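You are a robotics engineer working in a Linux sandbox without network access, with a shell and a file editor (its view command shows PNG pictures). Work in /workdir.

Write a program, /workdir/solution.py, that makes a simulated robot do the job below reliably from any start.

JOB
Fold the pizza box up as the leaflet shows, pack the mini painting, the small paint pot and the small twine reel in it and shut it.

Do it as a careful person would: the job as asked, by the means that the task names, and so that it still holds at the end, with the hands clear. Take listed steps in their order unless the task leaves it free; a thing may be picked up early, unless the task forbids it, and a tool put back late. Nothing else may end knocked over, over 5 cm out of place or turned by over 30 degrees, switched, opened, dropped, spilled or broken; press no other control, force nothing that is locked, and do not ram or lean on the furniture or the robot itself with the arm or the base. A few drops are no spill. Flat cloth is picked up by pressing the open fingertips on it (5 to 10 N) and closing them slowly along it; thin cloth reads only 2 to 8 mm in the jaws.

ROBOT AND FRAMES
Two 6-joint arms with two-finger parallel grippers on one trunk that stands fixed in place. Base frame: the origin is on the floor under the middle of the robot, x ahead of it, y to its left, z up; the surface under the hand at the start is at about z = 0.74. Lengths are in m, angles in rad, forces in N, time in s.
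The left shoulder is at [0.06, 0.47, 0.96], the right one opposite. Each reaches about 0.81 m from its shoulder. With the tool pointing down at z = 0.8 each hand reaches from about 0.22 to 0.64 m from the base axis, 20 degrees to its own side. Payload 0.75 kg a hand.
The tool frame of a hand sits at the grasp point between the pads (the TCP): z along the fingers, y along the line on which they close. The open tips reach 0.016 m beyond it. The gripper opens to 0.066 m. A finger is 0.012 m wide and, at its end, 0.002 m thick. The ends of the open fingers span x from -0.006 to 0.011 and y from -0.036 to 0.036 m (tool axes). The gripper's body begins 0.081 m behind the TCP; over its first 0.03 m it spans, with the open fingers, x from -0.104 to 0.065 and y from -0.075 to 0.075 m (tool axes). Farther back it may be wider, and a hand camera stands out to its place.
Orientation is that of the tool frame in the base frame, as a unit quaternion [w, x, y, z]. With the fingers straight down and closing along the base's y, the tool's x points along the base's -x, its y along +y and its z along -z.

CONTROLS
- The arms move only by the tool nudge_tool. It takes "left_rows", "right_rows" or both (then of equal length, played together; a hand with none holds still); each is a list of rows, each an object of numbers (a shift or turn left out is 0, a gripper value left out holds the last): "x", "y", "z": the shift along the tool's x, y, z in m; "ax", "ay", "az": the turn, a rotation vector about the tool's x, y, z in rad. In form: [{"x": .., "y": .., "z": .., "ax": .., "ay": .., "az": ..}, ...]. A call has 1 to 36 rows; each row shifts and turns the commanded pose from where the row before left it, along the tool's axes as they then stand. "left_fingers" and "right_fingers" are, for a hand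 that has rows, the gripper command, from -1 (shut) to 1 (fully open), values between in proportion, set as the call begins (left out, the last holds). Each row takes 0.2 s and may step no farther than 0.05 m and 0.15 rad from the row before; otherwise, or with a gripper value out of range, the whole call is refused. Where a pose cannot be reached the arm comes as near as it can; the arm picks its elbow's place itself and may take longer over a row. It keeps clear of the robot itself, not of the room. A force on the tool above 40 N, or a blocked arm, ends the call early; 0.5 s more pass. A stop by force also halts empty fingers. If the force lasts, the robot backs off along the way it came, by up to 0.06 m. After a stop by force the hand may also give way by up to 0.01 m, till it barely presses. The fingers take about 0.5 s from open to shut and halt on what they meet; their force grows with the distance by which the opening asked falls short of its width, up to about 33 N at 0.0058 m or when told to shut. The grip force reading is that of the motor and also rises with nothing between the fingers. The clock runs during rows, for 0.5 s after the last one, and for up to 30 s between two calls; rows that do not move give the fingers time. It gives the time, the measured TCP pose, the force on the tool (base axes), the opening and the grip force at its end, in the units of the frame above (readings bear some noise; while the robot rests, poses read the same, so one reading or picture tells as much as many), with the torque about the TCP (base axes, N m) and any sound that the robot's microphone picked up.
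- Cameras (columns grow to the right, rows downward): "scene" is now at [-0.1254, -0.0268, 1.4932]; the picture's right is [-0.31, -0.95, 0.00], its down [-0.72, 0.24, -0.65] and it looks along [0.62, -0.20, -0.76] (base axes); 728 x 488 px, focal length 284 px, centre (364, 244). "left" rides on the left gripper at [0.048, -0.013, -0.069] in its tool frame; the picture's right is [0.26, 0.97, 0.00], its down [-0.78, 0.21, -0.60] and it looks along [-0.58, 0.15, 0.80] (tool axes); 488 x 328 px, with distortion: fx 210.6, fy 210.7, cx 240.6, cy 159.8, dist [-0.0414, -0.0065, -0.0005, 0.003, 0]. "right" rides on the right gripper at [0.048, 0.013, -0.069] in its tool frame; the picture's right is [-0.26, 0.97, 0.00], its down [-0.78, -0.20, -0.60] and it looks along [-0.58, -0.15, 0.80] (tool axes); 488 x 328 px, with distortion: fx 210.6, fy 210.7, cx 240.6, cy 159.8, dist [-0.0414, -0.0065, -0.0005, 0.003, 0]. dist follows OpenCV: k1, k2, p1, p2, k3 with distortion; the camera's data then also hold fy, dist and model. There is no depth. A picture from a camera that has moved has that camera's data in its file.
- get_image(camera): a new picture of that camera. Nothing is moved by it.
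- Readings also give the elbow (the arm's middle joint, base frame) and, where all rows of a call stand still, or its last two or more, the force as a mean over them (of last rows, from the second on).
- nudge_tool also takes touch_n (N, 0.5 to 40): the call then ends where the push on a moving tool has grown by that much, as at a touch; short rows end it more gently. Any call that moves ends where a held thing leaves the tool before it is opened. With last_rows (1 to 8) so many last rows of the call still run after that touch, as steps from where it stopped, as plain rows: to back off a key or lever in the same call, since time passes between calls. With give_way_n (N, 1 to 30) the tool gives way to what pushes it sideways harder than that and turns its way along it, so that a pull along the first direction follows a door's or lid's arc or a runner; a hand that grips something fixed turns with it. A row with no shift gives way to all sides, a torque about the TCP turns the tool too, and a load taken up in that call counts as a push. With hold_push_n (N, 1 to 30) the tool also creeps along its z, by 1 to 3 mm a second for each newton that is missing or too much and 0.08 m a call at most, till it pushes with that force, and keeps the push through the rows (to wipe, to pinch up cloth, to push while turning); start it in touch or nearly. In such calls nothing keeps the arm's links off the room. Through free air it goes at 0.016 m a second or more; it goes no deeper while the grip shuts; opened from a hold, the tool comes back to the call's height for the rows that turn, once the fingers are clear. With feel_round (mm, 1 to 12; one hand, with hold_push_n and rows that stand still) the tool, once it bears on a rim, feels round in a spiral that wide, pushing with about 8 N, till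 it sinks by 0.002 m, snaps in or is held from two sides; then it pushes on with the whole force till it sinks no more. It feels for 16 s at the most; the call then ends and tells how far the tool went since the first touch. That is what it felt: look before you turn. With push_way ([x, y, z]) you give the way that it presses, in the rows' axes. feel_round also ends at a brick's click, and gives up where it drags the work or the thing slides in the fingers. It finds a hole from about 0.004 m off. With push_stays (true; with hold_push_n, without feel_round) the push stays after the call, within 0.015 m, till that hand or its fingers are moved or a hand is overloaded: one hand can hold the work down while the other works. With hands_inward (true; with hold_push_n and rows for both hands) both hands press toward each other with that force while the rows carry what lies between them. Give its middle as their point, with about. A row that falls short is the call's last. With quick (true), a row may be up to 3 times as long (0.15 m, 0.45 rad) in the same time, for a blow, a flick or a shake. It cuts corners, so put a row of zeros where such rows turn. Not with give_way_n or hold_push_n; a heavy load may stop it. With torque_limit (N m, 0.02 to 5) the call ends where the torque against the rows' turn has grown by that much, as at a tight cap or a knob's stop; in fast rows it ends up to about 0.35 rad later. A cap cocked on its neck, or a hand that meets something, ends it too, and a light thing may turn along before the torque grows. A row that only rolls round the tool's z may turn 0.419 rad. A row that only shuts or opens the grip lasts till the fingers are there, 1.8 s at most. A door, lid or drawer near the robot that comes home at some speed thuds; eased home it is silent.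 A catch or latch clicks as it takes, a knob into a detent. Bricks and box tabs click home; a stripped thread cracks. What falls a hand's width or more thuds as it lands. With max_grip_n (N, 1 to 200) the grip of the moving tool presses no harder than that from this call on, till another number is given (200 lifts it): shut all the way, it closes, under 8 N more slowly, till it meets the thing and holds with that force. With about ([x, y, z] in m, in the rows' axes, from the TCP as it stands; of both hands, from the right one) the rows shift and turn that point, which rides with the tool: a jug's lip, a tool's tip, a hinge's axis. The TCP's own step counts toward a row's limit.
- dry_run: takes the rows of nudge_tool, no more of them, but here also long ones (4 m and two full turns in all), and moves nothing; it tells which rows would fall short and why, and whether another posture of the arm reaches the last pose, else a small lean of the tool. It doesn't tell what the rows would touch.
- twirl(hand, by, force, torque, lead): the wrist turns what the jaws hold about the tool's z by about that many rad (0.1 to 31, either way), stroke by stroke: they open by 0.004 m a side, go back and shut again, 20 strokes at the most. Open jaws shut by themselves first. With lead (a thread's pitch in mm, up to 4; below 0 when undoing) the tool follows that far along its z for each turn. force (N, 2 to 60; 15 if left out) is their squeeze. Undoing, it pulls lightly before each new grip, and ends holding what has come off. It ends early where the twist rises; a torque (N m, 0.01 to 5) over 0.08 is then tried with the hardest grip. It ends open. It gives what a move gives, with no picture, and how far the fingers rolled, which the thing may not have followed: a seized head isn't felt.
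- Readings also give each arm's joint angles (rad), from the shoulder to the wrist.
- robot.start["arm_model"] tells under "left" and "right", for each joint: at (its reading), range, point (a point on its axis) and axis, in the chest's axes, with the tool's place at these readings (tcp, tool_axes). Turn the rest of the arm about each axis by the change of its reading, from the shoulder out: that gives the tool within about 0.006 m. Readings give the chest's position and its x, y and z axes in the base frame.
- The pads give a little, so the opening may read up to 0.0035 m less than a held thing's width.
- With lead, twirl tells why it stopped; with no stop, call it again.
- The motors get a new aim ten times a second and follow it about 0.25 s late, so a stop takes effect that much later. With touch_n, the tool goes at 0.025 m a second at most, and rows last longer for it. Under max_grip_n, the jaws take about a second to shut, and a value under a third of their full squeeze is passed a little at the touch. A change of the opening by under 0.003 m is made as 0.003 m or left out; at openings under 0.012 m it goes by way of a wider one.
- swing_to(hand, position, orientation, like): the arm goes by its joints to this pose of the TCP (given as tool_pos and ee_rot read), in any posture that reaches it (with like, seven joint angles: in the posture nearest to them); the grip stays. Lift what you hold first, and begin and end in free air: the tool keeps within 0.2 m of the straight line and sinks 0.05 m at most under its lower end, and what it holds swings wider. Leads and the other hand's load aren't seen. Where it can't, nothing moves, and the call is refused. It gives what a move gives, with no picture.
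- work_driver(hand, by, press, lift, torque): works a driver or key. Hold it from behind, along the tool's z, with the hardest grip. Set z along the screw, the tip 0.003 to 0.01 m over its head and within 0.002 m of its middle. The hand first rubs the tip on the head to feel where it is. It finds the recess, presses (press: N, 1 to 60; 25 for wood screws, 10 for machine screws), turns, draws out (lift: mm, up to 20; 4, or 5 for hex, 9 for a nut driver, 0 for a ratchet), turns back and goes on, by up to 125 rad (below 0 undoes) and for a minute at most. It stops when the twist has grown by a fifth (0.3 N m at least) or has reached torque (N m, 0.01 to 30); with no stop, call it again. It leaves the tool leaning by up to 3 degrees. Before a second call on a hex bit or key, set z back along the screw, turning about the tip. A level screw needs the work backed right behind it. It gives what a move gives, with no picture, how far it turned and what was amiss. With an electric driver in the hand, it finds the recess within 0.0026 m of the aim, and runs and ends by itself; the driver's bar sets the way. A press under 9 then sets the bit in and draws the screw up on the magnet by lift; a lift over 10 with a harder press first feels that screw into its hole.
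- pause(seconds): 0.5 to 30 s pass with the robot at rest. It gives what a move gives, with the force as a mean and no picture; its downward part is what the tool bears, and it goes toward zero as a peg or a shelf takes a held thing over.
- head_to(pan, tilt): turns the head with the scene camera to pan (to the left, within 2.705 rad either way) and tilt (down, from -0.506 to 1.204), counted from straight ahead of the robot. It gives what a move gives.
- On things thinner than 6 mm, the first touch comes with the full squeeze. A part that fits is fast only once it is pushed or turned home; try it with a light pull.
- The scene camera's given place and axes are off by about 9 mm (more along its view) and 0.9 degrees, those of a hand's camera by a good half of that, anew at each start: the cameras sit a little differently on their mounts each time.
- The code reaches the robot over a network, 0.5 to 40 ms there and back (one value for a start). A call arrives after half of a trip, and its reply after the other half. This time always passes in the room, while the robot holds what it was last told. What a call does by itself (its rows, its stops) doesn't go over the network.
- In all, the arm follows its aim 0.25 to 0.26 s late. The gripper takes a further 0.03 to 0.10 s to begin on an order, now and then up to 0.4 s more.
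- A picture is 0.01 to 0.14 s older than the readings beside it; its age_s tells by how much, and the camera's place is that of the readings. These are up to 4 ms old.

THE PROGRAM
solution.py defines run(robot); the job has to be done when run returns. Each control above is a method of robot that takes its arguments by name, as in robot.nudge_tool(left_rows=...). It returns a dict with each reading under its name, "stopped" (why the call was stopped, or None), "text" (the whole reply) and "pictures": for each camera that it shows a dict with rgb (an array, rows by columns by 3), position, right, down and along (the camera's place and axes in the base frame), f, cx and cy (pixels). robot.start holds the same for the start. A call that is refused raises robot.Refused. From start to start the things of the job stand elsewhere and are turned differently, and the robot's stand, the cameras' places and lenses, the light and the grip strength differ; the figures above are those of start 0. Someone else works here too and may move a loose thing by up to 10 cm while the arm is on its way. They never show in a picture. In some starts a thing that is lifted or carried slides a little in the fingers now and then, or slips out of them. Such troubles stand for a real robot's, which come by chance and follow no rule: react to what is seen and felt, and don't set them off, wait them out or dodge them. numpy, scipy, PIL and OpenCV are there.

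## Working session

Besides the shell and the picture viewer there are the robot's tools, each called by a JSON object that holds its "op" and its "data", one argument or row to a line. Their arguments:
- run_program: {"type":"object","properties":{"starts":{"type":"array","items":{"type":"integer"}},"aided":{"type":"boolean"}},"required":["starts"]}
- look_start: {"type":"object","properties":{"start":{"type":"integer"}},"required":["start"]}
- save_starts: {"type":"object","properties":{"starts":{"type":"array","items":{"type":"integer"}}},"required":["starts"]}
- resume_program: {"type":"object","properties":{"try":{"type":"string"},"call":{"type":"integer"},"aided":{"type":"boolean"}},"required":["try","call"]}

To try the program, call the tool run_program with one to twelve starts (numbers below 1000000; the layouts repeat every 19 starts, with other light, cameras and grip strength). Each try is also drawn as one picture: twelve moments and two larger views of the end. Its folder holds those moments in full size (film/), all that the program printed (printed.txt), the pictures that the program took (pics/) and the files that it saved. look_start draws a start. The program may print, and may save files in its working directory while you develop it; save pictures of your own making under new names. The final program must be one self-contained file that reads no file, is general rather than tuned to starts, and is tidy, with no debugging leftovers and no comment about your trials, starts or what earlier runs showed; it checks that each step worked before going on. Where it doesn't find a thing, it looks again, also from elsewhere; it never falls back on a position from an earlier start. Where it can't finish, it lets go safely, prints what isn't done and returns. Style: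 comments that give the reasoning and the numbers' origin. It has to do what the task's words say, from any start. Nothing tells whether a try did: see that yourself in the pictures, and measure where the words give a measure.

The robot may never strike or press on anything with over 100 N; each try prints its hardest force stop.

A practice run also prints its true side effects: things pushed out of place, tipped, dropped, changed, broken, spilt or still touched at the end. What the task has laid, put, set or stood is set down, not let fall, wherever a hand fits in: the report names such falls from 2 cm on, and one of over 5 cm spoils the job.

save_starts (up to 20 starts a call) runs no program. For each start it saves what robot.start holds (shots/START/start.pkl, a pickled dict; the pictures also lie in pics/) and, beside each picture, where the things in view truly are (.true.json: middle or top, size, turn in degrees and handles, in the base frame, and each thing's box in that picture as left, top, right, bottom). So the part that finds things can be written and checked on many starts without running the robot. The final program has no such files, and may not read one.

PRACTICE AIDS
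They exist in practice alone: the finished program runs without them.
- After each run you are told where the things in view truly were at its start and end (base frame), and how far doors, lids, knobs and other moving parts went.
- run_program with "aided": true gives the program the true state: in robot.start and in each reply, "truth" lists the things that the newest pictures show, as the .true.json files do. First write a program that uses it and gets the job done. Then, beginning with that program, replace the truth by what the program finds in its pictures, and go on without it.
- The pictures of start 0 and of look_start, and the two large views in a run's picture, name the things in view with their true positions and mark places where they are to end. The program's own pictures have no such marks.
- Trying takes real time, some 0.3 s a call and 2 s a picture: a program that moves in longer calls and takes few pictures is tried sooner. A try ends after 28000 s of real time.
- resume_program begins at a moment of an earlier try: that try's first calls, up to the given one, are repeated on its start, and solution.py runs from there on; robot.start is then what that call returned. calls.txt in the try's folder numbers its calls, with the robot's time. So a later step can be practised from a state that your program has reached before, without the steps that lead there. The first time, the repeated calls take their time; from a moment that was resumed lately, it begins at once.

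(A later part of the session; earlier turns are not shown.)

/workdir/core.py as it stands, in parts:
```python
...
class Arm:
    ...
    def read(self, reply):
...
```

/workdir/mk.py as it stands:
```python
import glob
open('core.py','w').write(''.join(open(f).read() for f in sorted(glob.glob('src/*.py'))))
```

```bash
cd /workdir && cp old/core_152.py solution.py; tail -n +10 $(ls runs/*_start1168/log.txt | tail -1) | cut -c1-130 | head -24
```

```text
[530] l r[  6. -66.   5.] [-1. -2.  3.] z1 [96. 37.] [84. 51.] w18 [ 6. 14.] g6 F 90.6 T 45.5 I 85.8 S 86.2 85.3
[532] l r[  6. -66.   5.] [-2. -2.  2.] z0 [96. 35.] [84. 49.] w20 [ 4. 13.] g9 F 90.5 T 48.3 I 86.0 S 86.1 85.4
[534] r r[  4. -68.  80.] [-0.  1. -5.] z0 [96. 35.] [83. 49.] w20 [ 5. 14.] g9 F 90.5 T 48.3 I 86.0 S 86.1 85.4
   resync r [-1. -3. -1.]
[537] r r[ -2. -18.  81.] [-4. -5.  2.] z0 [96. 35.] [83. 49.] w20 [ 3. 14.] g9 F 90.6 T 48.3 I 86.0 S 86.1 85.4
[539] r r[ 1. 71. 16.] [ -9. -16.   5.] z0 [97. 34.] [84. 49.] w19 [ 7. 14.] g7 F 88.8 T 51.6 I 105.6 S 86.4 86.2
[541] l r[ 4. 74. 19.] [-2. -8.  4.] z1 [97. 33.] [84. 48.] w20 [ 4. 17.] g10 F 89.0 T 54.4 I 106.7 S 87.0 87.0
[543] r r[-1. 79. 15.] [ -3. -13.   5.] z1 [97. 32.] [84. 47.] w20 [ 5. 17.] g10 F 89.6 T 59.0 I 112.3 S 87.6 87.6
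[545] l r[-8. 85. 16.] [ -3. -10.   3.] z3 [97. 30.] [84. 46.] w20 [ 5. 27.] g16 F 90.1 T 66.7 I 113.2 S 88.2 88.2
[547] r r[-9. 84. 11.] [ -4. -11.   4.] z5 [98. 30.] [84. 46.] w20 [ 4. 26.] g16 F 90.1 T 67.7 I 112.2 S 88.2 88.2
[549] l r[-9. 85. 11.] [ -4. -10.   4.] z5 [98. 29.] [84. 45.] w20 [ 6. 26.] g16 F 89.9 T 72.7 I 107.5 S 88.5 88.5
[551] r r[-9. 85.  8.] [ -4. -12.   4.] z5 [98. 29.] [84. 44.] w20 [ 6. 26.] g15 F 89.7 T 76.6 I 103.7 S 88.6 88.6
   [552] heard: click, click @ press_home:1812
[553] l r[-8. 85.  8.] [ -3. -11.   4.] z5 [98. 29.] [85. 44.] w20 [ 6. 28.] g16 F 89.6 T 80.3 I 100.1 S 88.7 88.7
[555] r r[-7. 85.  5.] [ -3. -11.   7.] z5 [98. 28.] [85. 44.] w21 [ 6. 28.] g16 F 89.6 T 80.3 I 100.1 S 88.7 88.7
[557] r r[ -1. -65.  80.] [ 6.  3. -3.] z5 [98. 28.] [84. 44.] w21 [ 5. 29.] g16 F 89.5 T 80.4 I 99.1 S 88.8 88.7
[559] r r[  3. -66.  11.] [-4. -4.  6.] z4 [98. 28.] [84. 44.] w21 [ 1. 27.] g17 F 89.5 T 80.5 I 98.5 S 88.7 88.7
[561] r r[  3. -66.   5.] [-1. -2. 11.] z4 [97. 28.] [83. 44.] w22 [-1. 26.] g19 F 89.5 T 80.5 I 98.5 S 88.7 88.7
[563] r r[  3. -66.   5.] [-4. -4. 23.] z0 [97. 28.] [83. 44.] w22 [-0. 24.] g20 F 89.5 T 80.5 I 98.5 S 88.7 88.7
[565] l r[  3. -66.   5.] [-4. -4. 26.] z0 [100.  23.] [82. 36.] w23 [-3. -6.] g0 F 89.5 T 80.8 I 98.2 S 88.7 88.7
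[567] l r[  3. -66.   5.] [-4. -4. 24.] z0 [101.  22.] [82. 28.] w20 [9. 2.] g0 F 89.5 T 80.8 I 98.2 S 88.7 88.7
[569] l r[  3. -66.   5.] [-4. -4. 25.] z0 [99. 28.] [83. 29.] w17 [10.  2.] g0 F 89.5 T 80.8 I 98.2 S 88.7 88.7
[571] l r[  3. -65.   5.] [-4. -4. 25.] z0 [110.  27.] [44. 27.] w66 [11.  2.] g0 F 89.5 T 80.8 I 98.2 S 88.7 88.7
[573] l r[  3. -65.   5.] [-5. -3. 24.] z0 [110. 106.] [ 44. 105.] w66 [-3. -3.] g0 F 89.5 T 80.8 I 98.2 S 88.7 88.7
```

```bash
cd /workdir && python3 mk.py && wc core.py solution.py && awk 'length>120' core.py | wc -l && diff solution.py core.py
```

```text
  2326  15603 121820 core.py
  2277  15205 119005 solution.py
  4603  30808 240825 total
0
1576a1577,1581
> def closing(v, z, lean, width, down, inward=0):
>     """The left jaws astride the roll, placed by their outer fingertip."""
>     return Pose((0, v, z), leaning(-5, lean, V), finger(1, max(width, 9) * MM), (0, -inward, -down), width * MM)
> 
> 
1578a1584,1590
> # The left hand leans out till its inner pad lies on the roll's ridge (v 91, z 54); its outer finger keeps the
> # front wall upright. The inner wall then stands out by some 45 degrees, its edge at v 57, z 22.
> ONTO_RIDGE = [closing(*step) for step in ((103.5, 36, 10, 41, 5), (101, 42, 28, 30, 1, 2), (98, 44, 50, 18, 0, 4),
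>                                           (98, 39, 50, 18, 8, 4), (98, 37, 50, 18, 15, 5))]
> # The right fingertips sweep that wall shut, from above its edge.
> SHUTTING = [Pose((0, v, z), leaning(0, -30, U), width=0.0) for v, z in ((-20, HOVER), (40, 30), (62, 22), (80, 22))]
> 
1712,1714d1723
<         def closing(v, z, lean, width, down):
<             return Pose((0, v, z), leaning(-5, lean, V), finger(1, max(width, 9) * MM), (0, 0, -down), width * MM)
< 
1721a1731
>         stiff = False       # whether the wall has been shut once already, without its tabs going home
1723,1726c1733,1734
<             if self.heard.count("click") >= 2:
<                 self.box = self.box.bent({"front": 90, "top": 81, "inner": 98, "far side": 89, "near side": 89,
<                                           "far front ear": 90, "near front ear": 90})
<                 return
---
>             if self.clicked():
>                 break
1737c1745,1746
<             self.prepare([[(self.right, [self.pin_floor()]), (arm, extremes)]])
---
>             helping = [(self.right, SHUTTING), (arm, ONTO_RIDGE[-1:])] if stiff else []
>             self.prepare([[(self.right, [self.pin_floor()]), (arm, extremes)] + helping])
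1742,1752c1751,1754
<                 for each in over[0 if rolled < 70 else 2:]:
<                     self.push(arm, [each] * 2, each.width, max_grip_n=200)
<                     # Forced down on an ear that is not in its place, the inner wall would lever the roll open.
<                     if each.at[2] < 35 and self.where(arm, each.point)[2] > each.at[2] + 8:
<                         raise Stopped("the inner wall lies on an ear")
<                 for gap in (27, 23, 23):
<                     for each in (closing(99, 4.5, 0, gap, 8), closing(99, 5, 0, 19, 0), closing(99, 6, 0, 0, -1)):
<                         self.push(arm, [each] * (2 if each.width else 4), each.width)
<                     if not DOUBLE_WALL < arm.width < 0.024:
<                         break
<                 if SINGLE_WALL < arm.width < DOUBLE_WALL:
---
>                 if stiff:
>                     self.press_home()
>                 elif self.shut_roll(over[0 if rolled < 70 else 2:]):
>                     stiff = True
1755c1757
<             if self.heard.count("click") < 2:
---
>             if not self.clicked():
1757c1759,1781
<         raise Stuck("the inner wall does not click home")
---
>         if not self.clicked():
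>             raise Stuck("the inner wall does not click home")
>         self.box = self.box.bent({"front": 90, "top": 81, "inner": 98, "far side": 89, "near side": 89,
>                                   "far front ear": 90, "near front ear": 90})
> 
>     def shut_roll(self, over):
>         """Takes the inner wall down through the Poses and shuts the jaws. Returns whether both walls lie between."""
>         arm = self.left
>         for each in over:
>             self.push(arm, [each] * 2, each.width, max_grip_n=200)
>             # Forced down on an ear that is not in its place, the inner wall would lever the roll open.
>             if each.at[2] < 35 and self.where(arm, each.point)[2] > each.at[2] + 8:
>                 raise Stopped("the inner wall lies on an ear")
>         for gap in (27, 23, 23):
>             for each in (closing(99, 4.5, 0, gap, 8), closing(99, 5, 0, 19, 0), closing(99, 6, 0, 0, -1)):
>                 self.push(arm, [each] * (2 if each.width else 4), each.width)
>             if not DOUBLE_WALL < arm.width < 0.024:
>                 break
>         return SINGLE_WALL < arm.width < DOUBLE_WALL
> 
>     def clicked(self):
>         """Whether both tabs of the inner wall have been heard to go home."""
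>         return self.heard.count("click") >= 2
1770c1794
<             if self.heard.count("click") >= 2:
---
>             if self.clicked():
1771a1796,1820
> 
>     def press_home(self):
>         """Where the roll has bent mostly in its inner crease, the pads' friction cannot bend the outer one.
> 
>         Then the right hand holds the inner wall shut, and the left presses on the roll's ridge, with up to 30 N."""
>         left, right = self.left, self.right
>         for each in ONTO_RIDGE:
>             self.push(left, [each] * 3, each.width, max_grip_n=200)
>         self.withdraw(right)        # only now that the left holds the box down
>         self.travel(right, right.reach(*SHUTTING[0].tool(self.box.place)))
>         try:
>             self.follow(right, SHUTTING[1:], step=0.008)
>             # The hands take turns: fingertips that stood still on the wall would hold it up by their friction.
>             for z, down, sinking in ((36, 18, 18), (34, 28, 14), (32, 30, 9), (30, 30, 5)):
>                 with contextlib.suppress(Stopped):      # so near 40 N, a stop by force is no reason to give up
>                     if not self.clicked():
>                         self.push(left, [closing(97.5, z, 50, 18, down, 5)] * 3, most=34)
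>                         self.push(right, [SHUTTING[3].but((0, 84, sinking), (0, 6, -5))] * 3)
>         finally:
>             self.follow(right, SHUTTING[2::-1] + [self.pin_floor().hover()])
>         self.hold_down(right, self.pin_floor(), 20)
>         for each in (closing(99, 30, 35, 23, 5), closing(99, 28, 18, 20, 0), closing(99, 26, 5, 17, 0)):
>             self.push(left, [each] * 2, each.width)
>         if not self.clicked():      # the tabs have at least entered their slots by now
>             self.click_home()
```

```bash
cd /workdir && cp core.py old/core_170.py && cp core.py solution.py && python3 -c "import ast;ast.parse(open('solution.py').read())" && (python3 -m pyflakes solution.py 2>/dev/null; true)
```

```text
(no output)
```

{"op": "run_program", "data": {
  "starts": [1168,1330,1331,1332,1333,1334,1335,1336,1337,1338,1339,1340]
}}

```text
start 1168: the program ran to its end; ended at 1353 s after 973 calls; force stops 5, the hardest at 45 N; side effects: none; picture: runs/170_start1168/film.png
truly, at the start (base frame, m): pizza box middle [0.257, -0.064, 0.741], turned -174.0 degrees; mini painting middle [0.389, 0.245, 0.752], turned 104.0 degrees; pizza box inside top [0.257, -0.066, 0.743], turned -174.0 degrees; small paint pot middle [0.477, 0.267, 0.754], turned 104.0 degrees; small twine reel middle [0.552, 0.286, 0.754], turned 104.0 degrees; pizza box left side middle [0.372, -0.052, 0.741], turned to 0.0 degrees (shut 90.0, open 0.0); pizza box left front ear middle [0.358, 0.07, 0.741], turned to -0.0 degrees (shut 90.0, open 0.0); pizza box front wall middle [0.244, 0.056, 0.741], turned to -0.0 degrees (shut 90.0, open 0.0); pizza box wall top middle [0.241, 0.083, 0.741], turned to -0.0 degrees (shut 90.0, open 0.0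); pizza box left back ear middle [0.385, -0.171, 0.741], turned to 0.0 degrees (shut 90.0, open 0.0); pizza box inner wall middle [0.238, 0.11, 0.741], turned to 0.0 degrees (shut 90.0, open 0.0); pizza box back wall middle [0.27, -0.184, 0.741], turned to -0.0 degrees (shut 90.0, open 0.0); kit tray middle [0.467, 0.264, 0.745], turned 104.0 degrees; box leaflet middle [0.621, -0.154, 0.873], turned -95.0 degrees; pizza box left lid wing middle [0.389, -0.291, 0.741], turned to 0.0 degrees (shut 90.0, open 0.0); yellow t-shirt middle [0.465, 0.505, 0.762], its own corners (two of the hem, then the upper outer ends) [[0.515, 0.529, 0.743], [0.461, 0.499, 0.742], [0.432, 0.567, 0.741], [0.509, 0.39, 0.741]], the middle of its top edge [0.419, 0.47, 0.742], 22% lying open
truly, at the end (base frame, m): pizza box middle [0.322, -0.086, 0.741], turned 175.0 degrees; mini painting middle [0.287, -0.116, 0.751], turned 173.0 degrees; pizza box inside top [0.322, -0.088, 0.743], turned 175.0 degrees; small paint pot middle [0.359, -0.116, 0.753], turned 41.0 degrees; small twine reel middle [0.335, -0.048, 0.753], turned 51.0 degrees; yellow t-shirt middle [0.465, 0.505, 0.762], its own corners (two of the hem, then the upper outer ends) [[0.515, 0.529, 0.743], [0.461, 0.499, 0.742], [0.432, 0.567, 0.741], [0.509, 0.39, 0.741]], the middle of its top edge [0.419, 0.47, 0.742], 22% lying open; kit tray middle [0.467, 0.264, 0.745], turned 104.0 degrees
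truly, parts that move: pizza box left side turns from 90 (shut) to 0 (open) degrees: 0 at the start, 0 to 149.6 on the way, 89.6 at the end; pizza box left front ear turns from 90 (shut) to 0 (open) degrees: -0 at the start, -30.6 to 166.7 on the way, 89.6 at the end; pizza box front wall turns from 90 (shut) to 0 (open) degrees: -0 at the start, -0.3 to 91.2 on the way, 89.5 at the end; pizza box wall top turns from 90 (shut) to 0 (open) degrees: -0 at the start, -0.2 to 97.4 on the way, 81.4 at the end; pizza box left back ear turns from 90 (shut) to 0 (open) degrees: 0 at the start, -31 to 172 on the way, 90.4 at the end; pizza box inner wall turns from 90 (shut) to 0 (open) degrees: 0 at the start, -0.1 to 109.9 on the way, 97.7 at the end; pizza box back wall turns from 90 (shut) to 0 (open) degrees: -0 at the start, -0.2 to 90.6 on the way, 88 at the end; pizza box left lid wing turns from 90 (shut) to 0 (open) degrees: 0 at the start, 0 to 164.9 on the way, 93.1 at the end
Done after 90 s: finding the blank
Done after 219 s: the far side wall
Done after 404 s: the near side wall
Done after 443 s: the near back ear
Done after 507 s: the far back ear
Done after 566 s: the far front ear
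Done after 624 s: the near front ear
Done after 672 s: the front wall
Done after 736 s: the inner wall
Done after 850 s: the far wing
Done after 964 s: the near wing
Done after 1061 s: the flap
Done after 1154 s: the back wall
Done after 1267 s: the packing
Done after 1353 s: shutting the lid
The box is folded, packed and shut.

start 1330: the program ran to its end; ended at 1416 s after 996 calls; force stops 7, the hardest at 43 N; side effects: none; picture: runs/170_start1330/film.png
truly, at the start (base frame, m): pizza box middle [0.372, -0.217, 0.741], turned -175.0 degrees; mini painting middle [0.451, 0.087, 0.752], turned -99.0 degrees; pizza box inside top [0.373, -0.219, 0.743], turned -175.0 degrees; small paint pot middle [0.362, 0.102, 0.754], turned -99.0 degrees; small twine reel middle [0.285, 0.115, 0.754], turned -99.0 degrees; kit tray middle [0.372, 0.1, 0.745], turned -99.0 degrees; pizza box inner wall middle [0.356, -0.043, 0.741], turned to 0.0 degrees (shut 90.0, open 0.0); pizza box wall top middle [0.359, -0.07, 0.741], turned to -0.0 degrees (shut 90.0, open 0.0); pizza box right side middle [0.257, -0.228, 0.741], turned to 0.0 degrees (shut 90.0, open 0.0); pizza box front wall middle [0.361, -0.097, 0.741], turned to -0.0 degrees (shut 90.0, open 0.0); pizza box right front ear middle [0.246, -0.106, 0.741], turned to -0.0 degrees (shut 90.0, open 0.0); pizza box left front ear middle [0.476, -0.085, 0.741], turned to -0.0 degrees (shut 90.0, open 0.0); pizza box right back ear middle [0.269, -0.348, 0.741], turned to 0.0 degrees (shut 90.0, open 0.0); pizza box back wall middle [0.384, -0.338, 0.741], turned to -0.0 degrees (shut 90.0, open 0.0); pizza box left side middle [0.488, -0.207, 0.741], turned to 0.0 degrees (shut 90.0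, open 0.0); pizza box left back ear middle [0.499, -0.326, 0.741], turned to 0.0 degrees (shut 90.0, open 0.0)
truly, at the end (base frame, m): pizza box middle [0.303, -0.187, 0.741], turned 174.0 degrees; mini painting middle [0.268, -0.216, 0.751], turned 173.0 degrees; pizza box inside top [0.303, -0.189, 0.743], turned 174.0 degrees; small paint pot middle [0.334, -0.214, 0.753], turned 16.0 degrees; small twine reel middle [0.315, -0.144, 0.753], turned 90.0 degrees; pizza box back wall middle [0.293, -0.285, 0.766], turned to 87.6 degrees (shut 90.0, open 0.0); pizza box left back ear middle [0.358, -0.287, 0.766], turned to 89.7 degrees (shut 90.0, open 0.0); pizza box right back ear middle [0.229, -0.274, 0.766], turned to 89.5 degrees (shut 90.0, open 0.0); yellow t-shirt middle [0.515, 0.355, 0.762], its own corners (two of the hem, then the upper outer ends) [[0.565, 0.379, 0.743], [0.511, 0.35, 0.742], [0.482, 0.417, 0.741], [0.559, 0.24, 0.741]], the middle of its top edge [0.47, 0.32, 0.742], 22% lying open; pizza box lid middle [0.302, -0.194, 0.786], turned to 94.4 degrees (shut 90.0, open 0.0); pizza box left lid wing middle [0.388, -0.201, 0.767], turned to 92.9 degrees (shut 90.0, open 0.0)
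truly, parts that move: pizza box inner wall turns from 90 (shut) to 0 (open) degrees: 0 at the start, -0.1 to 110 on the way, 96.2 at the end; pizza box wall top turns from 90 (shut) to 0 (open) degrees: -0 at the start, -0.2 to 97.5 on the way, 83.1 at the end; pizza box right side turns from 90 (shut) to 0 (open) degrees: 0 at the start, 0 to 145.4 on the way, 89.6 at the end; pizza box front wall turns from 90 (shut) to 0 (open) degrees: -0 at the start, -0.1 to 91.7 on the way, 89.5 at the end; pizza box right front ear turns from 90 (shut) to 0 (open) degrees: -0 at the start, -25.3 to 165.7 on the way, 89.6 at the end; pizza box left front ear turns from 90 (shut) to 0 (open) degrees: -0 at the start, -25.6 to 165.6 on the way, 89.6 at the end; pizza box right back ear turns from 90 (shut) to 0 (open) degrees: 0 at the start, -25.3 to 172 on the way, 89.5 at the end; pizza box back wall turns from 90 (shut) to 0 (open) degrees: -0 at the start, -0.4 to 90.6 on the way, 87.6 at the end
Done after 85 s: finding the blank
Done after 179 s: the far side wall
Done after 357 s: the near side wall
Done after 417 s: the near back ear
Done after 482 s: the far back ear
Done after 519 s: the far front ear
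Done after 576 s: the near front ear
Done after 630 s: the front wall
Done after 700 s: the inner wall
Done after 842 s: the far wing
Done after 1004 s: the near wing
Done after 1108 s: the flap
Done after 1192 s: the back wall
Done after 1328 s: the packing
Done after 1416 s: shutting the lid
The box is folded, packed and shut.

start 1331: the program ran to its end; ended at 1347 s after 967 calls; force stops 3, the hardest at 40 N; side effects: none; picture: runs/170_start1331/film.png
truly, at the start (base frame, m): pizza box middle [0.348, -0.054, 0.741], turned 145.0 degrees; mini painting middle [0.514, 0.237, 0.752], turned -102.0 degrees; pizza box inside top [0.347, -0.056, 0.743], turned 145.0 degrees; small paint pot middle [0.426, 0.255, 0.754], turned -102.0 degrees; small twine reel middle [0.35, 0.271, 0.754], turned -102.0 degrees; kit tray middle [0.436, 0.253, 0.745], turned -102.0 degrees; pizza box back wall middle [0.279, -0.153, 0.741], turned to -0.0 degrees (shut 90.0, open 0.0); pizza box left side middle [0.443, -0.121, 0.741], turned to 0.0 degrees (shut 90.0, open 0.0); pizza box right side middle [0.254, 0.013, 0.741], turned to 0.0 degrees (shut 90.0, open 0.0); pizza box front wall middle [0.418, 0.044, 0.741], turned to -0.0 degrees (shut 90.0, open 0.0); pizza box left back ear middle [0.373, -0.219, 0.741], turned to 0.0 degrees (shut 90.0, open 0.0); pizza box wall top middle [0.434, 0.067, 0.741], turned to -0.0 degrees (shut 90.0, open 0.0); pizza box right front ear middle [0.325, 0.113, 0.741], turned to -0.0 degrees (shut 90.0, open 0.0); pizza box left front ear middle [0.513, -0.021, 0.741], turned to -0.0 degrees (shut 90.0, open 0.0); pizza box inner wall middle [0.45, 0.089, 0.741], turned to 0.0 degrees (shut 90.0,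 open 0.0); yellow t-shirt middle [0.515, 0.505, 0.762], its own corners (two of the hem, then the upper outer ends) [[0.565, 0.529, 0.743], [0.511, 0.5, 0.742], [0.482, 0.567, 0.741], [0.559, 0.39, 0.741]], the middle of its top edge [0.469, 0.47, 0.742], 22% lying open
truly, at the end (base frame, m): pizza box middle [0.329, -0.062, 0.741], turned 171.0 degrees; mini painting middle [0.292, -0.092, 0.751], turned 170.0 degrees; pizza box inside top [0.328, -0.064, 0.743], turned 171.0 degrees; small paint pot middle [0.361, -0.095, 0.753], turned 10.0 degrees; small twine reel middle [0.345, -0.019, 0.753], turned 24.0 degrees; yellow t-shirt middle [0.515, 0.505, 0.762], its own corners (two of the hem, then the upper outer ends) [[0.565, 0.529, 0.743], [0.511, 0.5, 0.742], [0.482, 0.567, 0.741], [0.559, 0.39, 0.741]], the middle of its top edge [0.469, 0.47, 0.742], 22% lying open; kit tray middle [0.436, 0.253, 0.745], turned -102.0 degrees
truly, parts that move: pizza box back wall turns from 90 (shut) to 0 (open) degrees: -0 at the start, -0.5 to 90.6 on the way, 87.5 at the end; pizza box left side turns from 90 (shut) to 0 (open) degrees: 0 at the start, 0 to 151.3 on the way, 89.6 at the end; pizza box right side turns from 90 (shut) to 0 (open) degrees: 0 at the start, 0 to 147.3 on the way, 89.6 at the end; pizza box front wall turns from 90 (shut) to 0 (open) degrees: -0 at the start, -0.8 to 92.5 on the way, 89.5 at the end; pizza box left back ear turns from 90 (shut) to 0 (open) degrees: 0 at the start, -40.9 to 172 on the way, 89.5 at the end; pizza box wall top turns from 90 (shut) to 0 (open) degrees: -0 at the start, -0.2 to 96.5 on the way, 80.8 at the end; pizza box right front ear turns from 90 (shut) to 0 (open) degrees: -0 at the start, -29.3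 to 164.6 on the way, 89.6 at the end; pizza box left front ear turns from 90 (shut) to 0 (open) degrees: -0 at the start, -40.4 to 165 on the way, 89.6 at the end
Done after 87 s: finding the blank
Done after 210 s: the far side wall
Done after 422 s: the near side wall
Done after 461 s: the near back ear
Done after 497 s: the far back ear
Done after 558 s: the far front ear
Done after 617 s: the near front ear
Done after 645 s: the front wall
Done after 741 s: the inner wall
Done after 858 s: the far wing
Done after 994 s: the near wing
Done after 1074 s: the flap
Done after 1174 s: the back wall
Done after 1284 s: the packing
Done after 1347 s: shutting the lid
The box is folded, packed and shut.

start 1332: the program ran to its end; ended at 1316 s after 934 calls; force stops 6, the hardest at 40 N; side effects: none; picture: runs/170_start1332/film.png
truly, at the start (base frame, m): pizza box middle [0.33, -0.053, 0.741], turned 157.0 degrees; mini painting middle [0.394, 0.238, 0.752], turned 107.0 degrees; pizza box inside top [0.33, -0.054, 0.743], turned 157.0 degrees; small paint pot middle [0.48, 0.264, 0.754], turned 107.0 degrees; small twine reel middle [0.555, 0.286, 0.754], turned 107.0 degrees; kit tray middle [0.471, 0.261, 0.745], turned 107.0 degrees; yellow t-shirt middle [0.515, 0.505, 0.762], its own corners (two of the hem, then the upper outer ends) [[0.565, 0.529, 0.743], [0.511, 0.5, 0.742], [0.482, 0.567, 0.741], [0.559, 0.39, 0.741]], the middle of its top edge [0.469, 0.47, 0.742], 22% lying open; pizza box right side middle [0.223, -0.008, 0.741], turned to 0.0 degrees (shut 90.0, open 0.0); pizza box front wall middle [0.376, 0.059, 0.741], turned to -0.0 degrees (shut 90.0, open 0.0); pizza box right front ear middle [0.27, 0.105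, 0.741], turned to -0.0 degrees (shut 90.0, open 0.0); pizza box back wall middle [0.284, -0.164, 0.741], turned to -0.0 degrees (shut 90.0, open 0.0); pizza box right back ear middle [0.178, -0.12, 0.741], turned to 0.0 degrees (shut 90.0, open 0.0); pizza box wall top middle [0.387, 0.084, 0.741], turned to -0.0 degrees (shut 90.0, open 0.0); pizza box left side middle [0.437, -0.097, 0.741], turned to 0.0 degrees (shut 90.0, open 0.0); pizza box inner wall middle [0.397, 0.109, 0.741], turned to 0.0 degrees (shut 90.0, open 0.0); pizza box left front ear middle [0.484, 0.016, 0.741], turned to -0.0 degrees (shut 90.0, open 0.0)
truly, at the end (base frame, m): pizza box middle [0.352, -0.086, 0.741], turned -178.0 degrees; mini painting middle [0.323, -0.125, 0.751], turned 180.0 degrees; pizza box inside top [0.352, -0.088, 0.743], turned -178.0 degrees; small paint pot middle [0.395, -0.113, 0.753], turned 30.0 degrees; small twine reel middle [0.36, -0.047, 0.753], turned 8.0 degrees; yellow t-shirt middle [0.515, 0.505, 0.762], its own corners (two of the hem, then the upper outer ends) [[0.565, 0.529, 0.743], [0.511, 0.5, 0.742], [0.482, 0.567, 0.741], [0.559, 0.39, 0.741]], the middle of its top edge [0.469, 0.47, 0.742], 22% lying open; kit tray middle [0.471, 0.261, 0.745], turned 107.0 degrees; pizza box right back ear middle [0.291, -0.182, 0.766], turned to 89.7 degrees (shut 90.0, open 0.0)
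truly, parts that move: pizza box right side turns from 90 (shut) to 0 (open) degrees: 0 at the start, 0 to 145.8 on the way, 89.6 at the end; pizza box front wall turns from 90 (shut) to 0 (open) degrees: -0 at the start, -0.8 to 91.1 on the way, 89.5 at the end; pizza box right front ear turns from 90 (shut) to 0 (open) degrees: -0 at the start, -26.2 to 165.5 on the way, 89.6 at the end; pizza box back wall turns from 90 (shut) to 0 (open) degrees: -0 at the start, -0.5 to 90.6 on the way, 87.6 at the end; pizza box right back ear turns from 90 (shut) to 0 (open) degrees: 0 at the start, -26.2 to 172 on the way, 89.7 at the end; pizza box wall top turns from 90 (shut) to 0 (open) degrees: -0 at the start, -0.2 to 97.2 on the way, 81 at the end; pizza box left side turns from 90 (shut) to 0 (open) degrees: 0 at the start, 0 to 150.6 on the way, 89.6 at the end; pizza box inner wall turns from 90 (shut) to 0 (open) degrees: 0 at the start, 0 to 110.2 on the way, 98 at the end
Done after 103 s: finding the blank
Done after 198 s: the far side wall
Done after 410 s: the near side wall
Done after 465 s: the near back ear
Done after 500 s: the far back ear
Done after 559 s: the far front ear
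Done after 616 s: the near front ear
Done after 643 s: the front wall
Done after 706 s: the inner wall
Done after 821 s: the far wing
Done after 956 s: the near wing
Done after 1020 s: the flap
Done after 1112 s: the back wall
Done after 1230 s: the packing
Done after 1316 s: shutting the lid
The box is folded, packed and shut.

start 1333: the program ran to its end; ended at 1333 s after 924 calls; force stops 0; side effects: none; picture: runs/170_start1333/film.png
truly, at the start (base frame, m): pizza box middle [0.418, -0.153, 0.741], turned -171.0 degrees; mini painting middle [0.332, 0.159, 0.752], turned 97.0 degrees; pizza box inside top [0.418, -0.154, 0.743], turned -171.0 degrees; small paint pot middle [0.421, 0.169, 0.754], turned 97.0 degrees; small twine reel middle [0.499, 0.178, 0.754], turned 97.0 degrees; pizza box right side middle [0.304, -0.171, 0.741], turned to 0.0 degrees (shut 90.0, open 0.0); pizza box back wall middle [0.437, -0.272, 0.741], turned to -0.0 degrees (shut 90.0, open 0.0); pizza box front wall middle [0.399, -0.033, 0.741], turned to -0.0 degrees (shut 90.0, open 0.0); pizza box right back ear middle [0.322, -0.289, 0.741], turned to 0.0 degrees (shut 90.0, open 0.0); pizza box left side middle [0.532, -0.135, 0.741], turned to 0.0 degrees (shut 90.0, open 0.0); pizza box right front ear middle [0.285, -0.05, 0.741], turned to -0.0 degrees (shut 90.0, open 0.0); pizza box wall top middle [0.395, -0.006, 0.741], turned to -0.0 degrees (shut 90.0, open 0.0); pizza box inner wall middle [0.391, 0.02, 0.741], turned to 0.0 degrees (shut 90.0, open 0.0); pizza box left back ear middle [0.551, -0.254, 0.741], turned to 0.0 degrees (shut 90.0, open 0.0); pizza box left front ear middle [0.513, -0.014, 0.741], turned to -0.0 degrees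 (shut 90.0, open 0.0); kit tray middle [0.411, 0.168, 0.745], turned 97.0 degrees
truly, at the end (base frame, m): pizza box middle [0.349, -0.143, 0.741], turned 177.0 degrees; mini painting middle [0.315, -0.174, 0.751], turned 177.0 degrees; pizza box inside top [0.349, -0.144, 0.743], turned 177.0 degrees; small paint pot middle [0.383, -0.17, 0.753], turned 34.0 degrees; small twine reel middle [0.361, -0.101, 0.753], turned 79.0 degrees; yellow t-shirt middle [0.565, 0.405, 0.762], its own corners (two of the hem, then the upper outer ends) [[0.616, 0.428, 0.743], [0.561, 0.399, 0.742], [0.533, 0.467, 0.741], [0.609, 0.29, 0.741]], the middle of its top edge [0.52, 0.37, 0.742], 22% lying open; pizza box back wall middle [0.344, -0.24, 0.766], turned to 87.5 degrees (shut 90.0, open 0.0); pizza box right back ear middle [0.28, -0.233, 0.765], turned to 89.5 degrees (shut 90.0, open 0.0); pizza box left back ear middle [0.409, -0.239, 0.766], turned to 89.6 degrees (shut 90.0, open 0.0)
truly, parts that move: pizza box right side turns from 90 (shut) to 0 (open) degrees: 0 at the start, 0 to 159.8 on the way, 90.8 at the end; pizza box back wall turns from 90 (shut) to 0 (open) degrees: -0 at the start, -0.6 to 90.6 on the way, 87.5 at the end; pizza box front wall turns from 90 (shut) to 0 (open) degrees: -0 at the start, -1.5 to 92.7 on the way, 89.5 at the end; pizza box right back ear turns from 90 (shut) to 0 (open) degrees: 0 at the start, -65.9 to 172 on the way, 89.5 at the end; pizza box left side turns from 90 (shut) to 0 (open) degrees: 0 at the start, 0 to 147.2 on the way, 89.6 at the end; pizza box right front ear turns from 90 (shut) to 0 (open) degrees: -0 at the start, -65.6 to 166.2 on the way, 89.6 at the end; pizza box wall top turns from 90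 (shut) to 0 (open) degrees: -0 at the start, -0.2 to 97.3 on the way, 81.4 at the end; pizza box inner wall turns from 90 (shut) to 0 (open) degrees: 0 at the start, -0.1 to 109 on the way, 97.7 at the end
Done after 83 s: finding the blank
Done after 221 s: the far side wall
Done after 357 s: the near side wall
Done after 416 s: the near back ear
Done after 452 s: the far back ear
Done after 514 s: the far front ear
Done after 572 s: the near front ear
Done after 622 s: the front wall
Done after 739 s: the inner wall
Done after 860 s: the far wing
Done after 976 s: the near wing
Done after 1037 s: the flap
Done after 1132 s: the back wall
Done after 1244 s: the packing
Done after 1333 s: shutting the lid
The box is folded, packed and shut.

start 1334: the program ran to its end; ended at 1344 s after 953 calls; force stops 7, the hardest at 41 N; side effects: none; picture: runs/170_start1334/film.png
truly, at the start (base frame, m): pizza box middle [0.349, -0.105, 0.741], turned -168.0 degrees; mini painting middle [0.441, 0.211, 0.752], turned -85.0 degrees; pizza box inside top [0.349, -0.107, 0.743], turned -168.0 degrees; small paint pot middle [0.351, 0.203, 0.754], turned -85.0 degrees; small twine reel middle [0.273, 0.196, 0.754], turned -85.0 degrees; kit tray middle [0.361, 0.204, 0.745], turned -85.0 degrees; pizza box right side middle [0.236, -0.128, 0.741], turned to 0.0 degrees (shut 90.0, open 0.0); pizza box back wall middle [0.374, -0.223, 0.741], turned to -0.0 degrees (shut 90.0, open 0.0); pizza box front wall middle [0.325, 0.013, 0.741], turned to -0.0 degrees (shut 90.0, open 0.0); pizza box left side middle [0.462, -0.081, 0.741], turned to 0.0 degrees (shut 90.0, open 0.0); pizza box right back ear middle [0.26, -0.246, 0.741], turned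 to 0.0 degrees (shut 90.0, open 0.0); pizza box wall top middle [0.319, 0.04, 0.741], turned to -0.0 degrees (shut 90.0, open 0.0); pizza box right front ear middle [0.211, -0.009, 0.741], turned to -0.0 degrees (shut 90.0, open 0.0); pizza box inner wall middle [0.313, 0.066, 0.741], turned to 0.0 degrees (shut 90.0, open 0.0); pizza box left back ear middle [0.487, -0.199, 0.741], turned to 0.0 degrees (shut 90.0, open 0.0); pizza box left front ear middle [0.437, 0.038, 0.741], turned to -0.0 degrees (shut 90.0, open 0.0)
truly, at the end (base frame, m): pizza box middle [0.354, -0.131, 0.741], turned 176.0 degrees; mini painting middle [0.322, -0.16, 0.751], turned 175.0 degrees; pizza box inside top [0.354, -0.132, 0.743], turned 176.0 degrees; small paint pot middle [0.387, -0.159, 0.753], turned 32.0 degrees; small twine reel middle [0.364, -0.087, 0.753], turned 62.0 degrees; yellow t-shirt middle [0.515, 0.455, 0.762], its own corners (two of the hem, then the upper outer ends) [[0.565, 0.479, 0.743], [0.511, 0.45, 0.742], [0.482, 0.517, 0.741], [0.559, 0.34, 0.741]], the middle of its top edge [0.469, 0.42, 0.742], 22% lying open; pizza box back wall middle [0.347, -0.228, 0.766], turned to 86.6 degrees (shut 90.0, open 0.0); kit tray middle [0.361, 0.204, 0.745], turned -85.0 degrees; pizza box right back ear middle [0.283, -0.22, 0.766], turned to 89.3 degrees (shut 90.0, open 0.0); pizza box left back ear middle [0.412, -0.228, 0.766], turned to 89.3 degrees (shut 90.0, open 0.0)
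truly, parts that move: pizza box right side turns from 90 (shut) to 0 (open) degrees: 0 at the start, 0 to 146.3 on the way, 88.8 at the end; pizza box back wall turns from 90 (shut) to 0 (open) degrees: -0 at the start, -0.5 to 90.6 on the way, 86.6 at the end; pizza box front wall turns from 90 (shut) to 0 (open) degrees: -0 at the start, -0.8 to 91 on the way, 89.4 at the end; pizza box left side turns from 90 (shut) to 0 (open) degrees: 0 at the start, 0 to 147.4 on the way, 89.4 at the end; pizza box right back ear turns from 90 (shut) to 0 (open) degrees: 0 at the start, -27.8 to 172 on the way, 89.3 at the end; pizza box wall top turns from 90 (shut) to 0 (open) degrees: -0 at the start, -0.2 to 97.2 on the way, 82.4 at the end; pizza box right front ear turns from 90 (shut) to 0 (open) degrees: -0 at the start, -27.9 to 166.7 on the way, 89.6 at the end; pizza box inner wall turns from 90 (shut) to 0 (open) degrees: 0 at the start, -0.1 to 108.7 on the way, 96.7 at the end
Done after 90 s: finding the blank
Done after 209 s: the far side wall
Done after 412 s: the near side wall
Done after 470 s: the near back ear
Done after 507 s: the far back ear
Done after 567 s: the far front ear
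Done after 625 s: the near front ear
Done after 654 s: the front wall
Done after 723 s: the inner wall
Done after 842 s: the far wing
Done after 972 s: the near wing
Done after 1058 s: the flap
Done after 1152 s: the back wall
Done after 1268 s: the packing
Done after 1344 s: shutting the lid
The box is folded, packed and shut.

start 1335: the program ran to its end; ended at 1353 s after 953 calls; force stops 4, the hardest at 40 N; side effects: none; picture: runs/170_start1335/film.png
truly, at the start (base frame, m): pizza box middle [0.293, -0.195, 0.741], turned 177.0 degrees; mini painting middle [0.38, 0.159, 0.752], turned 73.0 degrees; pizza box inside top [0.293, -0.196, 0.743], turned 177.0 degrees; small paint pot middle [0.466, 0.133, 0.754], turned 73.0 degrees; small twine reel middle [0.541, 0.111, 0.754], turned 73.0 degrees; pizza box left side middle [0.409, -0.2, 0.741], turned to 0.0 degrees (shut 90.0, open 0.0); pizza box left front ear middle [0.414, -0.078, 0.741], turned to -0.0 degrees (shut 90.0, open 0.0); box leaflet middle [0.58, -0.267, 0.873], turned -94.0 degrees; pizza box front wall middle [0.299, -0.074, 0.741], turned to -0.0 degrees (shut 90.0, open 0.0); pizza box left back ear middle [0.402, -0.32, 0.741], turned to 0.0 degrees (shut 90.0, open 0.0); pizza box wall top middle [0.3, -0.047, 0.741], turned to -0.0 degrees (shut 90.0, open 0.0); pizza box back wall middle [0.287, -0.315, 0.741], turned to -0.0 degrees (shut 90.0, open 0.0); pizza box inner wall middle [0.302, -0.02, 0.741], turned to 0.0 degrees (shut 90.0, open 0.0); kit tray middle [0.457, 0.136, 0.745], turned 73.0 degrees; pizza box left lid wing middle [0.387, -0.439, 0.741], turned to 0.0 degrees (shut 90.0, open 0.0); pizza box lid middle [0.281, -0.431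, 0.741], turned to 0.0 degrees (shut 90.0, open 0.0)
truly, at the end (base frame, m): pizza box middle [0.307, -0.071, 0.741], turned -172.0 degrees; mini painting middle [0.281, -0.111, 0.751], turned 7.0 degrees; pizza box inside top [0.307, -0.072, 0.743], turned -172.0 degrees; small paint pot middle [0.35, -0.091, 0.753], turned 126.0 degrees; small twine reel middle [0.308, -0.025, 0.753], turned 35.0 degrees; yellow t-shirt middle [0.465, 0.405, 0.762], its own corners (two of the hem, then the upper outer ends) [[0.516, 0.428, 0.743], [0.461, 0.399, 0.742], [0.433, 0.467, 0.741], [0.509, 0.29, 0.741]], the middle of its top edge [0.42, 0.37, 0.742], 22% lying open
truly, parts that move: pizza box left side turns from 90 (shut) to 0 (open) degrees: 0 at the start, 0 to 147.6 on the way, 89.5 at the end; pizza box left front ear turns from 90 (shut) to 0 (open) degrees: -0 at the start, -26.1 to 165.4 on the way, 89.6 at the end; pizza box front wall turns from 90 (shut) to 0 (open) degrees: -0 at the start, -1.4 to 90.9 on the way, 89.5 at the end; pizza box left back ear turns from 90 (shut) to 0 (open) degrees: 0 at the start, -26.4 to 172 on the way, 90.4 at the end; pizza box wall top turns from 90 (shut) to 0 (open) degrees: -0 at the start, -0.2 to 96.7 on the way, 80.9 at the end; pizza box back wall turns from 90 (shut) to 0 (open) degrees: -0 at the start, -0.3 to 90.6 on the way, 88.1 at the end; pizza box inner wall turns from 90 (shut) to 0 (open) degrees: 0 at the start, 0 to 109.6 on the way, 98.1 at the end; pizza box left lid wing turns from 90 (shut) to 0 (open) degrees: 0 at the start, 0 to 161.4 on the way, 91 at the end
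Done after 78 s: finding the blank
Done after 217 s: the far side wall
Done after 353 s: the near side wall
Done after 408 s: the near back ear
Done after 471 s: the far back ear
Done after 531 s: the far front ear
Done after 596 s: the near front ear
Done after 658 s: the front wall
Done after 726 s: the inner wall
Done after 836 s: the far wing
Done after 1007 s: the near wing
Done after 1092 s: the flap
Done after 1155 s: the back wall
Done after 1264 s: the packing
Done after 1353 s: shutting the lid
The box is folded, packed and shut.

start 1336: the program ran to its end; ended at 1193 s after 841 calls; force stops 1, the hardest at 40 N; side effects: none; picture: runs/170_start1336/film.png
truly, at the start (base frame, m): pizza box middle [0.381, -0.15, 0.741], turned 161.0 degrees; mini painting middle [0.47, 0.118, 0.752], turned 88.0 degrees; pizza box inside top [0.38, -0.152, 0.743], turned 161.0 degrees; small paint pot middle [0.56, 0.116, 0.754], turned 88.0 degrees; small twine reel middle [0.638, 0.114, 0.754], turned 88.0 degrees; pizza box right side middle [0.271, -0.112, 0.741], turned to 0.0 degrees (shut 90.0, open 0.0); pizza box front wall middle [0.42, -0.036, 0.741], turned to -0.0 degrees (shut 90.0, open 0.0); pizza box right front ear middle [0.311, 0.003, 0.741], turned to -0.0 degrees (shut 90.0, open 0.0); pizza box back wall middle [0.341, -0.264, 0.741], turned to -0.0 degrees (shut 90.0, open 0.0); pizza box right back ear middle [0.232, -0.226, 0.741], turned to 0.0 degrees (shut 90.0, open 0.0); pizza box wall top middle [0.429, -0.01, 0.741], turned to -0.0 degrees (shut 90.0, open 0.0); pizza box left side middle [0.49, -0.188, 0.741], turned to 0.0 degrees (shut 90.0, open 0.0); pizza box inner wall middle [0.438, 0.016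, 0.741], turned to 0.0 degrees (shut 90.0, open 0.0); pizza box left front ear middle [0.53, -0.072, 0.741], turned to -0.0 degrees (shut 90.0, open 0.0); pizza box left back ear middle [0.451, -0.301, 0.741], turned to 0.0 degrees (shut 90.0, open 0.0); pizza box lid middle [0.304, -0.373, 0.741], turned to 0.0 degrees (shut 90.0, open 0.0)
truly, at the end (base frame, m): pizza box middle [0.351, -0.042, 0.741], turned 173.0 degrees; mini painting middle [0.32, -0.068, 0.751], turned -8.0 degrees; pizza box inside top [0.351, -0.044, 0.743], turned 173.0 degrees; small paint pot middle [0.388, -0.066, 0.753], turned 83.0 degrees; small twine reel middle [0.366, 0.003, 0.753], turned 141.0 degrees; yellow t-shirt middle [0.515, 0.405, 0.762], its own corners (two of the hem, then the upper outer ends) [[0.566, 0.428, 0.743], [0.511, 0.399, 0.742], [0.483, 0.467, 0.741], [0.559, 0.29, 0.741]], the middle of its top edge [0.47, 0.37, 0.742], 22% lying open
truly, parts that move: pizza box right side turns from 90 (shut) to 0 (open) degrees: 0 at the start, 0 to 154.2 on the way, 90 at the end; pizza box front wall turns from 90 (shut) to 0 (open) degrees: -0 at the start, -1.2 to 90.7 on the way, 89.5 at the end; pizza box right front ear turns from 90 (shut) to 0 (open) degrees: -0 at the start, -50.7 to 164 on the way, 89.6 at the end; pizza box back wall turns from 90 (shut) to 0 (open) degrees: -0 at the start, -0.5 to 90.6 on the way, 87.9 at the end; pizza box right back ear turns from 90 (shut) to 0 (open) degrees: 0 at the start, -51.3 to 172 on the way, 89.5 at the end; pizza box wall top turns from 90 (shut) to 0 (open) degrees: -0 at the start, -0.1 to 96.8 on the way, 81.6 at the end; pizza box left side turns from 90 (shut) to 0 (open) degrees: 0 at the start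, 0 to 149.6 on the way, 89.6 at the end; pizza box inner wall turns from 90 (shut) to 0 (open) degrees: 0 at the start, 0 to 109.9 on the way, 97.4 at the end
Done after 90 s: finding the blank
Done after 184 s: the far side wall
Done after 324 s: the near side wall
Done after 384 s: the near back ear
Done after 420 s: the far back ear
Done after 458 s: the far front ear
Done after 519 s: the near front ear
Done after 548 s: the front wall
Done after 617 s: the inner wall
Done after 734 s: the far wing
Done after 848 s: the near wing
Done after 937 s: the flap
Done after 1018 s: the back wall
Done after 1130 s: the packing
Done after 1193 s: shutting the lid
The box is folded, packed and shut.

start 1337: the program ran to its end; ended at 1232 s after 862 calls; force stops 4, the hardest at 40 N; side effects: none; picture: runs/170_start1337/film.png
truly, at the start (base frame, m): pizza box middle [0.327, -0.165, 0.741], turned 173.0 degrees; mini painting middle [0.442, 0.169, 0.752], turned -75.0 degrees; pizza box inside top [0.327, -0.167, 0.743], turned 173.0 degrees; small paint pot middle [0.355, 0.145, 0.754], turned -75.0 degrees; small twine reel middle [0.28, 0.125, 0.754], turned -75.0 degrees; pizza box front wall middle [0.342, -0.046, 0.741], turned to -0.0 degrees (shut 90.0, open 0.0); pizza box wall top middle [0.346, -0.018, 0.741], turned to -0.0 degrees (shut 90.0, open 0.0); kit tray middle [0.365, 0.148, 0.745], turned -75.0 degrees; pizza box inner wall middle [0.349, 0.008, 0.741], turned to 0.0 degrees (shut 90.0, open 0.0); pizza box right side middle [0.212, -0.151, 0.741], turned to 0.0 degrees (shut 90.0, open 0.0); pizza box left side middle [0.442, -0.18, 0.741], turned to 0.0 degrees (shut 90.0, open 0.0); pizza box right front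 ear middle [0.228, -0.03, 0.741], turned to -0.0 degrees (shut 90.0, open 0.0); pizza box left front ear middle [0.457, -0.058, 0.741], turned to -0.0 degrees (shut 90.0, open 0.0); pizza box back wall middle [0.312, -0.285, 0.741], turned to -0.0 degrees (shut 90.0, open 0.0); pizza box right back ear middle [0.198, -0.27, 0.741], turned to 0.0 degrees (shut 90.0, open 0.0); pizza box left back ear middle [0.427, -0.299, 0.741], turned to 0.0 degrees (shut 90.0, open 0.0)
truly, at the end (base frame, m): pizza box middle [0.319, -0.167, 0.741], turned 170.0 degrees; mini painting middle [0.28, -0.198, 0.751], turned 171.0 degrees; pizza box inside top [0.318, -0.169, 0.743], turned 170.0 degrees; small paint pot middle [0.352, -0.2, 0.753], turned 21.0 degrees; small twine reel middle [0.336, -0.122, 0.753], turned -39.0 degrees; yellow t-shirt middle [0.515, 0.405, 0.762], its own corners (two of the hem, then the upper outer ends) [[0.565, 0.429, 0.743], [0.511, 0.4, 0.742], [0.482, 0.467, 0.741], [0.559, 0.29, 0.741]], the middle of its top edge [0.469, 0.37, 0.742], 22% lying open; pizza box back wall middle [0.302, -0.264, 0.766], turned to 87.5 degrees (shut 90.0, open 0.0); pizza box left back ear middle [0.366, -0.271, 0.766], turned to 89.4 degrees (shut 90.0, open 0.0); pizza box right back ear middle [0.239, -0.248, 0.766], turned to 89.7 degrees (shut 90.0, open 0.0)
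truly, parts that move: pizza box front wall turns from 90 (shut) to 0 (open) degrees: -0 at the start, -0.9 to 90.8 on the way, 89.5 at the end; pizza box wall top turns from 90 (shut) to 0 (open) degrees: -0 at the start, -0.2 to 97.1 on the way, 80.8 at the end; pizza box inner wall turns from 90 (shut) to 0 (open) degrees: 0 at the start, 0 to 109.5 on the way, 98.4 at the end; pizza box right side turns from 90 (shut) to 0 (open) degrees: 0 at the start, 0 to 146.8 on the way, 89.6 at the end; pizza box left side turns from 90 (shut) to 0 (open) degrees: 0 at the start, 0 to 152.5 on the way, 89.6 at the end; pizza box right front ear turns from 90 (shut) to 0 (open) degrees: -0 at the start, -27.5 to 167.2 on the way, 89.6 at the end; pizza box left front ear turns from 90 (shut) to 0 (open) degrees: -0 at the start, -44.9 to 166.2 on the way, 89.6 at the end; pizza box back wall turns from 90 (shut) to 0 (open) degrees: -0 at the start, -0.4 to 90.6 on the way, 87.5 at the end
Done after 97 s: finding the blank
Done after 193 s: the far side wall
Done after 327 s: the near side wall
Done after 386 s: the near back ear
Done after 421 s: the far back ear
Done after 481 s: the far front ear
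Done after 539 s: the near front ear
Done after 567 s: the front wall
Done after 640 s: the inner wall
Done after 756 s: the far wing
Done after 883 s: the near wing
Done after 944 s: the flap
Done after 1037 s: the back wall
Done after 1145 s: the packing
Done after 1232 s: shutting the lid
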